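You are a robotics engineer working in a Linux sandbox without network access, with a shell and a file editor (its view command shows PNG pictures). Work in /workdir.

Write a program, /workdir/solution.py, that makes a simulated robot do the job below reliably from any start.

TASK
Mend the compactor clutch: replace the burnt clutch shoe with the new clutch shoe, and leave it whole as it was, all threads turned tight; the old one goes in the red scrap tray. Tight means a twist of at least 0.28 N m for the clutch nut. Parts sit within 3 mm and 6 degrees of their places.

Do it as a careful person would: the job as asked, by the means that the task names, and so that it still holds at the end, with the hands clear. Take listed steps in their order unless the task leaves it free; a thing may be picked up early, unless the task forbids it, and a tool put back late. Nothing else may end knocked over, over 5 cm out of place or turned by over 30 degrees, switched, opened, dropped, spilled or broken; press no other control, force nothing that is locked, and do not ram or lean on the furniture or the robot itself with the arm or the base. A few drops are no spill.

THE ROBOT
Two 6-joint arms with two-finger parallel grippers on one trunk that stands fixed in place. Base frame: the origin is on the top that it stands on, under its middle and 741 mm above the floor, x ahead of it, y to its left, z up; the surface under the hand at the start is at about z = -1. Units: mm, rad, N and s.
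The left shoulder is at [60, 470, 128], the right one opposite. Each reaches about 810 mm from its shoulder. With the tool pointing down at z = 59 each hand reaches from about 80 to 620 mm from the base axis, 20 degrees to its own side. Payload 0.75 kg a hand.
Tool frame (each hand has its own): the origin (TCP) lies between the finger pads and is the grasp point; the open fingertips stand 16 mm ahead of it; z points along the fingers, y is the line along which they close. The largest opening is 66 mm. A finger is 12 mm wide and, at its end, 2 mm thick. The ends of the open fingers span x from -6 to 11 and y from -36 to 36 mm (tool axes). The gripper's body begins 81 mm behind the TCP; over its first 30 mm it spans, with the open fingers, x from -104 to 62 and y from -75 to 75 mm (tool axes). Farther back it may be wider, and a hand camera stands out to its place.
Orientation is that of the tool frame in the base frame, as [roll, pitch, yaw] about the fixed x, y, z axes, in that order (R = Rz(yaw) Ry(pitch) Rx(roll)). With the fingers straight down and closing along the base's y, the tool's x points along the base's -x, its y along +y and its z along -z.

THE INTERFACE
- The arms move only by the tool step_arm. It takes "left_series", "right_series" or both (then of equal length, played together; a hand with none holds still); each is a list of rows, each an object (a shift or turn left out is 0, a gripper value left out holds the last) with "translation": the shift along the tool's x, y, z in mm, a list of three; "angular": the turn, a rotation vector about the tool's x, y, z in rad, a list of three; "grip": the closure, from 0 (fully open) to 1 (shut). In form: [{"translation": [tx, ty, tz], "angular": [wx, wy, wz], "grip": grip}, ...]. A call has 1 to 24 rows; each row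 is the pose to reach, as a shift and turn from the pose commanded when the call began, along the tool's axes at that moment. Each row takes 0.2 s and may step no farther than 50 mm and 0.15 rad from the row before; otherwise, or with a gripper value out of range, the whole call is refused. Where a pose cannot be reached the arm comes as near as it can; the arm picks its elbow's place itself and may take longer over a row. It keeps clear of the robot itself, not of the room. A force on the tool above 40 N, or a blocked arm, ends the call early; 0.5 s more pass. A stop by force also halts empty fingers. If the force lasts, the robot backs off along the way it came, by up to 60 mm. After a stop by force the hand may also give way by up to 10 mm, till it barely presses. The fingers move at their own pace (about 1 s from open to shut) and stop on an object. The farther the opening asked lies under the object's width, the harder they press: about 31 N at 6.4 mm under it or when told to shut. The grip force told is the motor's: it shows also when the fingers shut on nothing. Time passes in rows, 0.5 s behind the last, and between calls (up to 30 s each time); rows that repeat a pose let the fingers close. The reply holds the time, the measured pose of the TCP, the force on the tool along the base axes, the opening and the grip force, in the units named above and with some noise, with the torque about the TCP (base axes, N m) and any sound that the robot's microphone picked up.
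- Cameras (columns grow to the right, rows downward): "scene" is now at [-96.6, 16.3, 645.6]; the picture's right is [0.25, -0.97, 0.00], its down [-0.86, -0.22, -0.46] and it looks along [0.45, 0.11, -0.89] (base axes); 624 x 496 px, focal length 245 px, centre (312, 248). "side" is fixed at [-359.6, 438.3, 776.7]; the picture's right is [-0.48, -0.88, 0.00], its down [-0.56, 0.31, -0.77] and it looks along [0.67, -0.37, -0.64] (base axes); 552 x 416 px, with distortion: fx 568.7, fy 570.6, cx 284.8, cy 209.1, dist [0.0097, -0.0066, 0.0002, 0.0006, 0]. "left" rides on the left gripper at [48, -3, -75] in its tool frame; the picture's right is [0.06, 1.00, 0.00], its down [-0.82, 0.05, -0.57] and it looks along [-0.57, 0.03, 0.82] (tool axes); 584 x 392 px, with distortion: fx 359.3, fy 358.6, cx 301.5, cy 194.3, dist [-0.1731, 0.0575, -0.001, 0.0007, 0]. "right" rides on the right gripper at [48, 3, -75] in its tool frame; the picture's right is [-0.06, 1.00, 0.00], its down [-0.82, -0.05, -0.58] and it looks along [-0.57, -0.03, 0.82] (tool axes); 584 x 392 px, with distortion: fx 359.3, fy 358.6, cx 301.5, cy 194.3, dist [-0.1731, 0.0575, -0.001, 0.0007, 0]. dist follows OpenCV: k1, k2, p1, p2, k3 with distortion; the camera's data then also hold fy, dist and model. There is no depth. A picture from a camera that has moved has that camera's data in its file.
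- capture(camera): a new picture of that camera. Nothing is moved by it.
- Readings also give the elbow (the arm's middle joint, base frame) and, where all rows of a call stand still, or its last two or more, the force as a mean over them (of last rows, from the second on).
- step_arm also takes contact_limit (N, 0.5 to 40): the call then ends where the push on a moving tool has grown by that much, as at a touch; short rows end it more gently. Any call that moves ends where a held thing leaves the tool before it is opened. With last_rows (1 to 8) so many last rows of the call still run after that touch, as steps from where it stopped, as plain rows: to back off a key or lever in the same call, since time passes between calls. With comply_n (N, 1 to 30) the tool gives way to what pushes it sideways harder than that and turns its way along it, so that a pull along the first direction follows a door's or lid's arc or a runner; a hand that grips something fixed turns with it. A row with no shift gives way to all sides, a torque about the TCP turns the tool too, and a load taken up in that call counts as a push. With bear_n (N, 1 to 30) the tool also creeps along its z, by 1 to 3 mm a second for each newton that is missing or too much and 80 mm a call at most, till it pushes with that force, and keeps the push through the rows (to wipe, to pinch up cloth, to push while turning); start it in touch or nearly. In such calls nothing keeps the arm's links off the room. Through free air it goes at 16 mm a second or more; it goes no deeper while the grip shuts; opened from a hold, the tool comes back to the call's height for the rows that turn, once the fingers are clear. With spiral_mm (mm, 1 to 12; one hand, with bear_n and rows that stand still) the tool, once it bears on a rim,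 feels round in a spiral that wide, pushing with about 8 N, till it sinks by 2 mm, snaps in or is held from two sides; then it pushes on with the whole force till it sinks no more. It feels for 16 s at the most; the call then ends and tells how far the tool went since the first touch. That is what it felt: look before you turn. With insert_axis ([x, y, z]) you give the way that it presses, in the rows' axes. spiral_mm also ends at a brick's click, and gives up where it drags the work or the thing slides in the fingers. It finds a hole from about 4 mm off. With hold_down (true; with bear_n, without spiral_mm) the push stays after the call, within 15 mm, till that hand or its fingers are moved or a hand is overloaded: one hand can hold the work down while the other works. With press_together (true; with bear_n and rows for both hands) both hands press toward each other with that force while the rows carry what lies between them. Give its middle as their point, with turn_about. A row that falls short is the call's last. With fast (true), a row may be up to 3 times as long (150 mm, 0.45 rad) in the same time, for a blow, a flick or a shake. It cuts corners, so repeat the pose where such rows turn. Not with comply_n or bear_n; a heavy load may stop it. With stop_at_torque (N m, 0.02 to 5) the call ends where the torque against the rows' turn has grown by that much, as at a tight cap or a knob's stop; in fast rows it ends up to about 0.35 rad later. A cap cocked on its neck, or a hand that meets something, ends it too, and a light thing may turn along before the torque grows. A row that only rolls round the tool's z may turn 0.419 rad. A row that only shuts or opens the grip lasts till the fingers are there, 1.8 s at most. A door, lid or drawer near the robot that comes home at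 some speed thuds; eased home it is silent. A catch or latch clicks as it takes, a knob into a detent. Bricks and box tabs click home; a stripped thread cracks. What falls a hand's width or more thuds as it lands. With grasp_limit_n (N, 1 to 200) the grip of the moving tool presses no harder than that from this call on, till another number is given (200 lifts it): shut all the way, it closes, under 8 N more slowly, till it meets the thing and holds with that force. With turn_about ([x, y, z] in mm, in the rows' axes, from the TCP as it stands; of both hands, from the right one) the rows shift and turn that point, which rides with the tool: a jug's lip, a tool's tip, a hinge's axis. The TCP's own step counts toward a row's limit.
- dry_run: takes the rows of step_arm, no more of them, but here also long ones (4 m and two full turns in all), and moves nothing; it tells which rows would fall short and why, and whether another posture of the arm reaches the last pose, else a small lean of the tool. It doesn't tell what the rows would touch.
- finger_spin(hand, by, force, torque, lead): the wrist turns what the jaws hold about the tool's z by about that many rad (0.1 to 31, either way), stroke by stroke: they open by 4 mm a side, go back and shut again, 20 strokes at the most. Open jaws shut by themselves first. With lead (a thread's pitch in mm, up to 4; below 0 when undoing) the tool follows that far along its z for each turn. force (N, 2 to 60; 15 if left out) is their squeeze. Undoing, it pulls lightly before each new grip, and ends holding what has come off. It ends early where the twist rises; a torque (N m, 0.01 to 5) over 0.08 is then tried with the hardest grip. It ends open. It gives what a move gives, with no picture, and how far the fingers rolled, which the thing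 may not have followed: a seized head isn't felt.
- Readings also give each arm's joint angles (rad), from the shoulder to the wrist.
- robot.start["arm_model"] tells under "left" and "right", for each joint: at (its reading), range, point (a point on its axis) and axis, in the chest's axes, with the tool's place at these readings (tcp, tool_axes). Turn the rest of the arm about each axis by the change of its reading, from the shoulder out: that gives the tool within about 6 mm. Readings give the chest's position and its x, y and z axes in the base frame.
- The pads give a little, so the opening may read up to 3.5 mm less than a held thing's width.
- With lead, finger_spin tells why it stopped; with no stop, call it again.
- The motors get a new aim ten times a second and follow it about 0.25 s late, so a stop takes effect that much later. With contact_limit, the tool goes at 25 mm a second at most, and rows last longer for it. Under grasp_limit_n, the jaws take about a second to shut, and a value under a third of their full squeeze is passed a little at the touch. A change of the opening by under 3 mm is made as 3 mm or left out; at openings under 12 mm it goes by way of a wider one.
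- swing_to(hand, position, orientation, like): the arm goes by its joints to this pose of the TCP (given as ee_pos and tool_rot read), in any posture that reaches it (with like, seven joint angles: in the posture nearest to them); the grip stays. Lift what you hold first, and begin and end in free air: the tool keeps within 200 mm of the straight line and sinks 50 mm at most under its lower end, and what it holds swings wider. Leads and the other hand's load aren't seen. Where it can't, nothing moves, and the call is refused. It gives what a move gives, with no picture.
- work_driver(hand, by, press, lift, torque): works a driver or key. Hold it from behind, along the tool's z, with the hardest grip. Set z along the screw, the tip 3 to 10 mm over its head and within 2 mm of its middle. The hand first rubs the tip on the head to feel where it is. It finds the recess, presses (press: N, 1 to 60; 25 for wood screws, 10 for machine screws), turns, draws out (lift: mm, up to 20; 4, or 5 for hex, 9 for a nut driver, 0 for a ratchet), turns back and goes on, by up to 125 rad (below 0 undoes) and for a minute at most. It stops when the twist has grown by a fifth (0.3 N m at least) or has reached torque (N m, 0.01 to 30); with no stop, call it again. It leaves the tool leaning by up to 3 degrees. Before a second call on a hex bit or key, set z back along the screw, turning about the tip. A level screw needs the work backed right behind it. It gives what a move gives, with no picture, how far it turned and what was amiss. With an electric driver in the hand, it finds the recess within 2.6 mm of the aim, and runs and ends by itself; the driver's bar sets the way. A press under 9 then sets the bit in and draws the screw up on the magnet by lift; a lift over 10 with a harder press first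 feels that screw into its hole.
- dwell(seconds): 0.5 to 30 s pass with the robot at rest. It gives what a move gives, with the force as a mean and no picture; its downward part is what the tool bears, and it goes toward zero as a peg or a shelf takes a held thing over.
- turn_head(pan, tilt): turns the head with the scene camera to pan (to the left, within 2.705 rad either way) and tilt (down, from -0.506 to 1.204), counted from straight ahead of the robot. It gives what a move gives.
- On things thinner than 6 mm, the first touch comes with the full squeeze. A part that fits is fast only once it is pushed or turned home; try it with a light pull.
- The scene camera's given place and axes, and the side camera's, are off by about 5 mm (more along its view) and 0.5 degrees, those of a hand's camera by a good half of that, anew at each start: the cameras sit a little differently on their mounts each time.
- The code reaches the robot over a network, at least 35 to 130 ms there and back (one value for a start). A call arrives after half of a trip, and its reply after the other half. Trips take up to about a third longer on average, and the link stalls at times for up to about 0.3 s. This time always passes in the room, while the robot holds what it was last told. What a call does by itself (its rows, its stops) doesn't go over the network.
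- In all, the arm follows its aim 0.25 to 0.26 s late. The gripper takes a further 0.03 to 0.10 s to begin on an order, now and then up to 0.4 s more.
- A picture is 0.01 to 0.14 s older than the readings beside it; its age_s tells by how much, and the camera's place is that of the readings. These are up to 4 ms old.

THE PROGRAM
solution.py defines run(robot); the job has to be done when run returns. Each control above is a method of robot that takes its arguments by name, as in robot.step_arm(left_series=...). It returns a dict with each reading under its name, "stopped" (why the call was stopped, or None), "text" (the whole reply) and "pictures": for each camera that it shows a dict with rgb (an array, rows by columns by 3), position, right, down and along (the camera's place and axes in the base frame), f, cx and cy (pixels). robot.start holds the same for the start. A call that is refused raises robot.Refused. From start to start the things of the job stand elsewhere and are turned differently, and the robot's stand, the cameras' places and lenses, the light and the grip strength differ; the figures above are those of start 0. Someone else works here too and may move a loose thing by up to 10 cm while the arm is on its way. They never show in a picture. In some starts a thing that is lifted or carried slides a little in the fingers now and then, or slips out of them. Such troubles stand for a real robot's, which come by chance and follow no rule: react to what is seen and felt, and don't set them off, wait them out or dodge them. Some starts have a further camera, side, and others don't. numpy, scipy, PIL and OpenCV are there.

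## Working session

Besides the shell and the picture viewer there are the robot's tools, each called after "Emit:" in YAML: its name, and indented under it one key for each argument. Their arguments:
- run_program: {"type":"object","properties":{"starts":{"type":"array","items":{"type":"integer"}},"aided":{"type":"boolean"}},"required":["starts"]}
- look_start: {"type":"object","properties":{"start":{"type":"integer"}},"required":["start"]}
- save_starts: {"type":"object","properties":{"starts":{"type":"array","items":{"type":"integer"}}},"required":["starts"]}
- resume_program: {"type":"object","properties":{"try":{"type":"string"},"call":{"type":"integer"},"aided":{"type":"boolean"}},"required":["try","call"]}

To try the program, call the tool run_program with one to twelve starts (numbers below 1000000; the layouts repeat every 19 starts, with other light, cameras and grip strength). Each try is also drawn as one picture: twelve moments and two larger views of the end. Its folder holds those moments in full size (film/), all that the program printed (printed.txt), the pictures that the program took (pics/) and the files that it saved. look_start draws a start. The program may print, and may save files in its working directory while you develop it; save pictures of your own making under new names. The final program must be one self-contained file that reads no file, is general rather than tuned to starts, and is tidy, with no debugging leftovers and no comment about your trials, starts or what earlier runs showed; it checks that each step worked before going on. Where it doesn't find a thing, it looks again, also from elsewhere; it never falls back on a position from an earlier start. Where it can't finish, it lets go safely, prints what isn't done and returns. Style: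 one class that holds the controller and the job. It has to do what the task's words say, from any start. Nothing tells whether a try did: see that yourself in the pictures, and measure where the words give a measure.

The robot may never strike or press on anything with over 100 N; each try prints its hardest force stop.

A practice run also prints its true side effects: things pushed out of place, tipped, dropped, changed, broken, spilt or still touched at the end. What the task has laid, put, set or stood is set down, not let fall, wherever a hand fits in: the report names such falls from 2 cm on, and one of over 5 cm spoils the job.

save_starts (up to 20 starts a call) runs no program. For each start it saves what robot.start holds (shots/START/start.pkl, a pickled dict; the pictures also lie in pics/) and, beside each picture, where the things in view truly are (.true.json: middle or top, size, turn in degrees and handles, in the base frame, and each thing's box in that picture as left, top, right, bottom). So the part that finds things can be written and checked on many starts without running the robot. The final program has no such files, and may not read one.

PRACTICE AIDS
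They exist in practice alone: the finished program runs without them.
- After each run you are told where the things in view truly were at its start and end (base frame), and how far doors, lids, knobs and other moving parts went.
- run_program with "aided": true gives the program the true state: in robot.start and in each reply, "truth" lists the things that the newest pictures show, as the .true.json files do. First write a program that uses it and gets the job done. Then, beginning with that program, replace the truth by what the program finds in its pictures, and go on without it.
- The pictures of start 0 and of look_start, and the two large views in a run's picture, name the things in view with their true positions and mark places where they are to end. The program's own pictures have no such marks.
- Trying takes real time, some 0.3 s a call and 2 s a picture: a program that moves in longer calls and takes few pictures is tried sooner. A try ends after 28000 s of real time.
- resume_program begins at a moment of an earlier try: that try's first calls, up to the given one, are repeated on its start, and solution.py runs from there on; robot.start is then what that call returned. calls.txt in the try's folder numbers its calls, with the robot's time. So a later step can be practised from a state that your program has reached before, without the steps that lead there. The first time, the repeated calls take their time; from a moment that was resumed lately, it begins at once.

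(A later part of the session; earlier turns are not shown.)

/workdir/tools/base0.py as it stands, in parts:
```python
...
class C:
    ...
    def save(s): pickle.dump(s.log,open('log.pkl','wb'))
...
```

View /workdir/view/a.png

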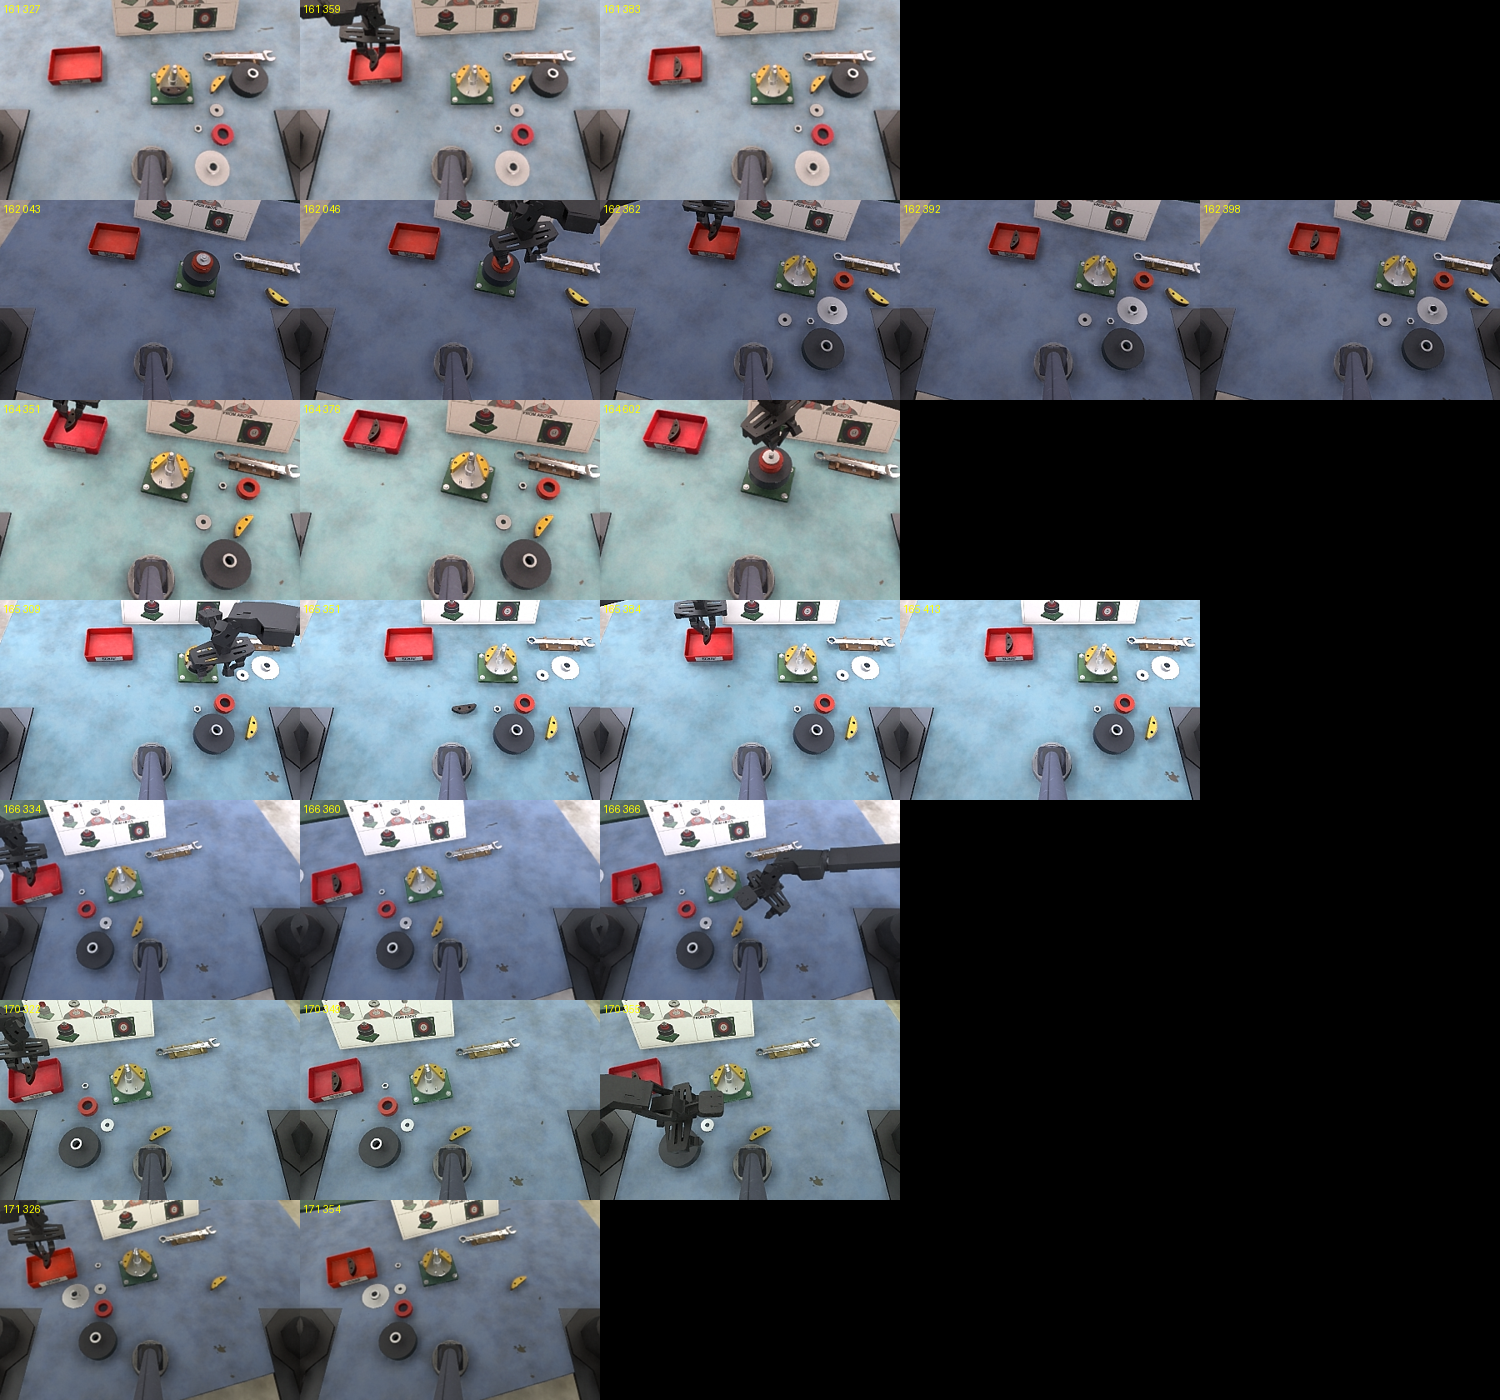

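```bash
cd /workdir && python3 - <<'E'
import glob
from PIL import Image, ImageDraw
def rng(s,a,b): return [f for f in sorted(glob.glob(f'runs/060_start{s}/pics/*.png')) if a<=int(f.split('/')[-1].split('_')[0])<=b]
fs=rng(164,580,660)[:10]+rng(165,310,375)[:10]+rng(161,290,335)[:10]
ims=[]
for f in fs:
    m=Image.open(f).convert('RGB').resize((300,200)); ImageDraw.Draw(m).text((3,3),f[14:17]+' '+f.split('/')[-1],fill=(255,255,0)); ims.append(m)
c=5;w,h=ims[0].size
W=Image.new('RGB',(w*c,h*((len(ims)+c-1)//c)))
for i,m in enumerate(ims): W.paste(m,(w*(i%c),h*(i//c)))
W.save('view/a.png')
E
```

```text
(no output)
```

View /workdir/view/a.png

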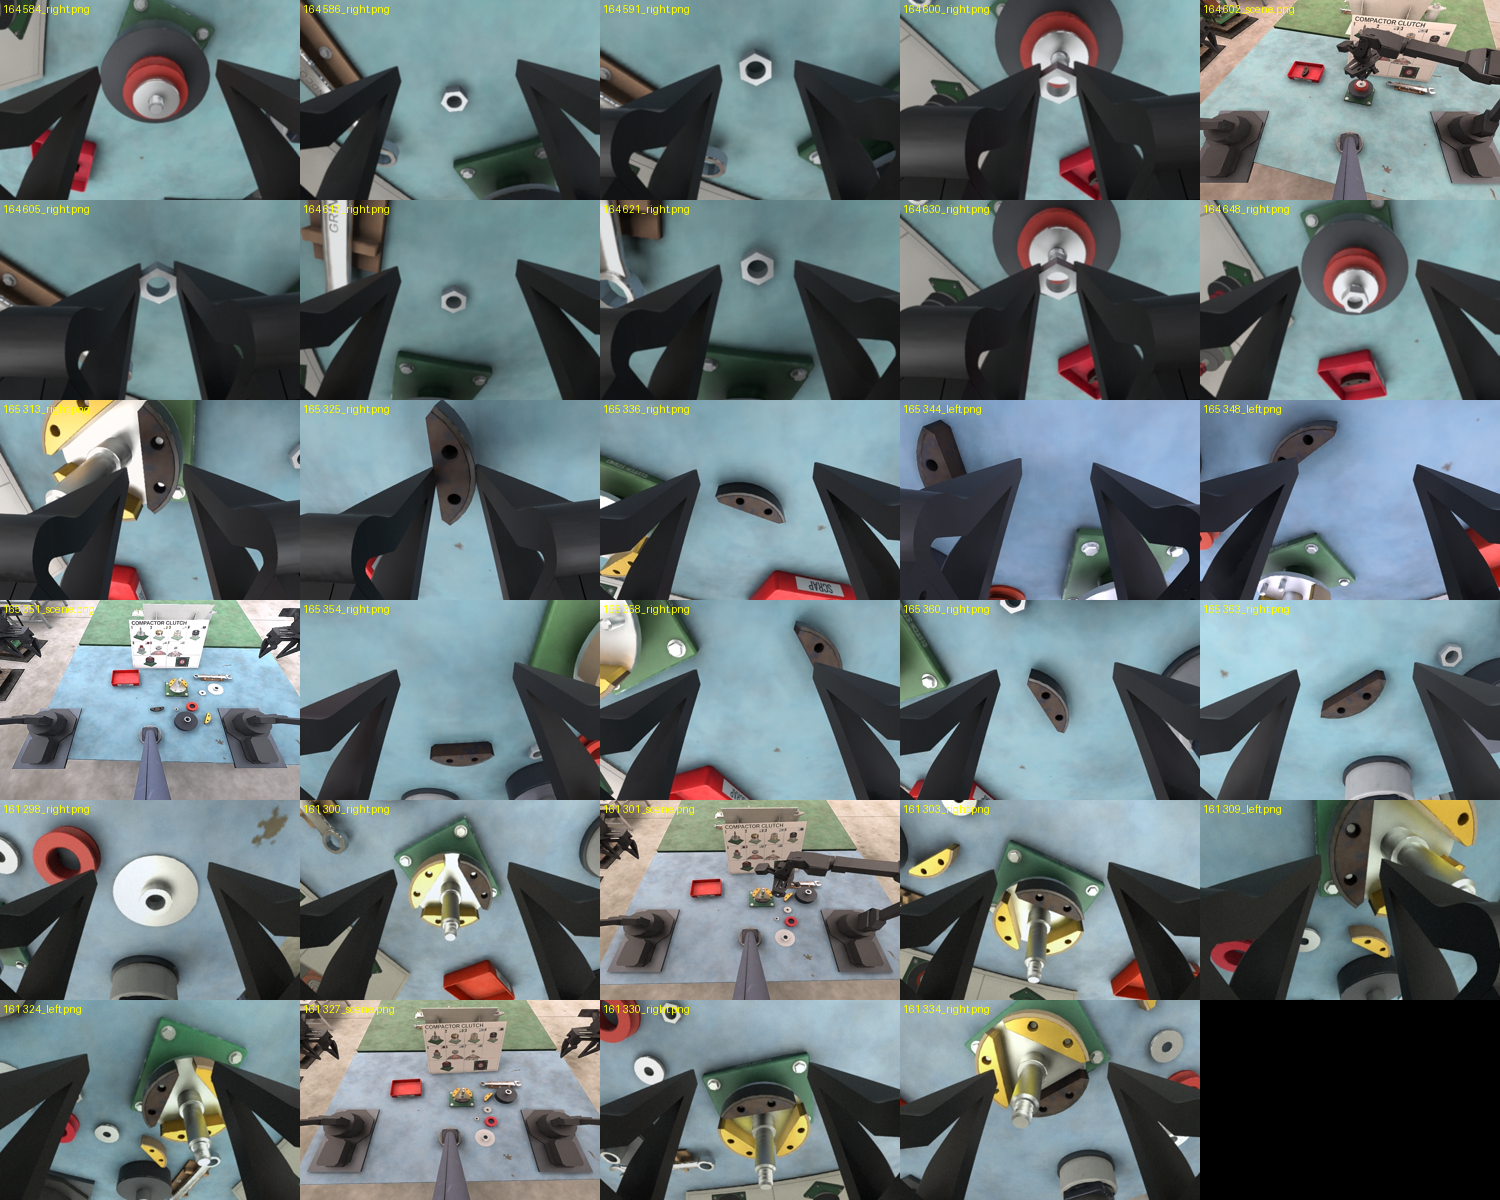

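```bash
cd /workdir && cmp solution.py runs/060_start171/solution.py && echo "same as tested"; python3 - <<'E'
import ast,re,collections,tokenize
src=open('solution.py').read(); t=ast.parse(src)
used=collections.Counter()
for n in ast.walk(t):
    if isinstance(n,ast.Name) and isinstance(n.ctx,ast.Load): used[n.id]+=1
    if isinstance(n,ast.Attribute) and isinstance(n.ctx,ast.Load): used[n.attr]+=1
defs=[n.name for n in ast.walk(t) if isinstance(n,(ast.FunctionDef,ast.ClassDef))]
stores={n.id for n in ast.walk(t) if isinstance(n,ast.Name) and isinstance(n.ctx,ast.Store)}|{n.attr for n in ast.walk(t) if isinstance(n,ast.Attribute) and isinstance(n.ctx,ast.Store)}
print('unused:',[d for d in defs+sorted(stores) if not used[d] and not d.startswith('_')])
print('classes:',[(n.name,[ast.unparse(b) for b in n.bases]) for n in t.body if isinstance(n,ast.ClassDef)])
print('imports:',[ast.unparse(n) for n in ast.walk(t) if isinstance(n,(ast.Import,ast.ImportFrom))])
E
grep -n -i "print(\|trial\|debug\|todo\|earlier run\|start [0-9]\|starts\|sleep\|dwell" solution.py
```

```text
same as tested
unused: []
classes: [('Trouble', ['Exception']), ('Blocked', ['Trouble']), ('Lost', ['Trouble']), ('ClutchJob', [])]
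imports: ['from itertools import product', 'from types import SimpleNamespace', 'import cv2', 'import numpy as np', 'from scipy.ndimage import maximum_filter', 'from scipy.optimize import least_squares', 'from scipy.spatial.transform import Rotation']
1366:        trials = [(T, [3, 3, 1.5, 0.015, 0.015, 0.1], LIKELIER) for T in flat]
1368:            trials += [(T, [8, 8, 8, 0.2, 0.2, 0.2], 1) for T in self.spot(view, part, centre, radius, True)]
1369:        fits = [varied(self.measure(view, part, [T], spread), odds=odds) for T, spread, odds in trials]
1922:            print(f"Stopped, as {trouble}. Not done: {'; '.join(name for name, _ in steps)}.")
1927:            print(f"The hand is not clear, as {trouble}.")
```

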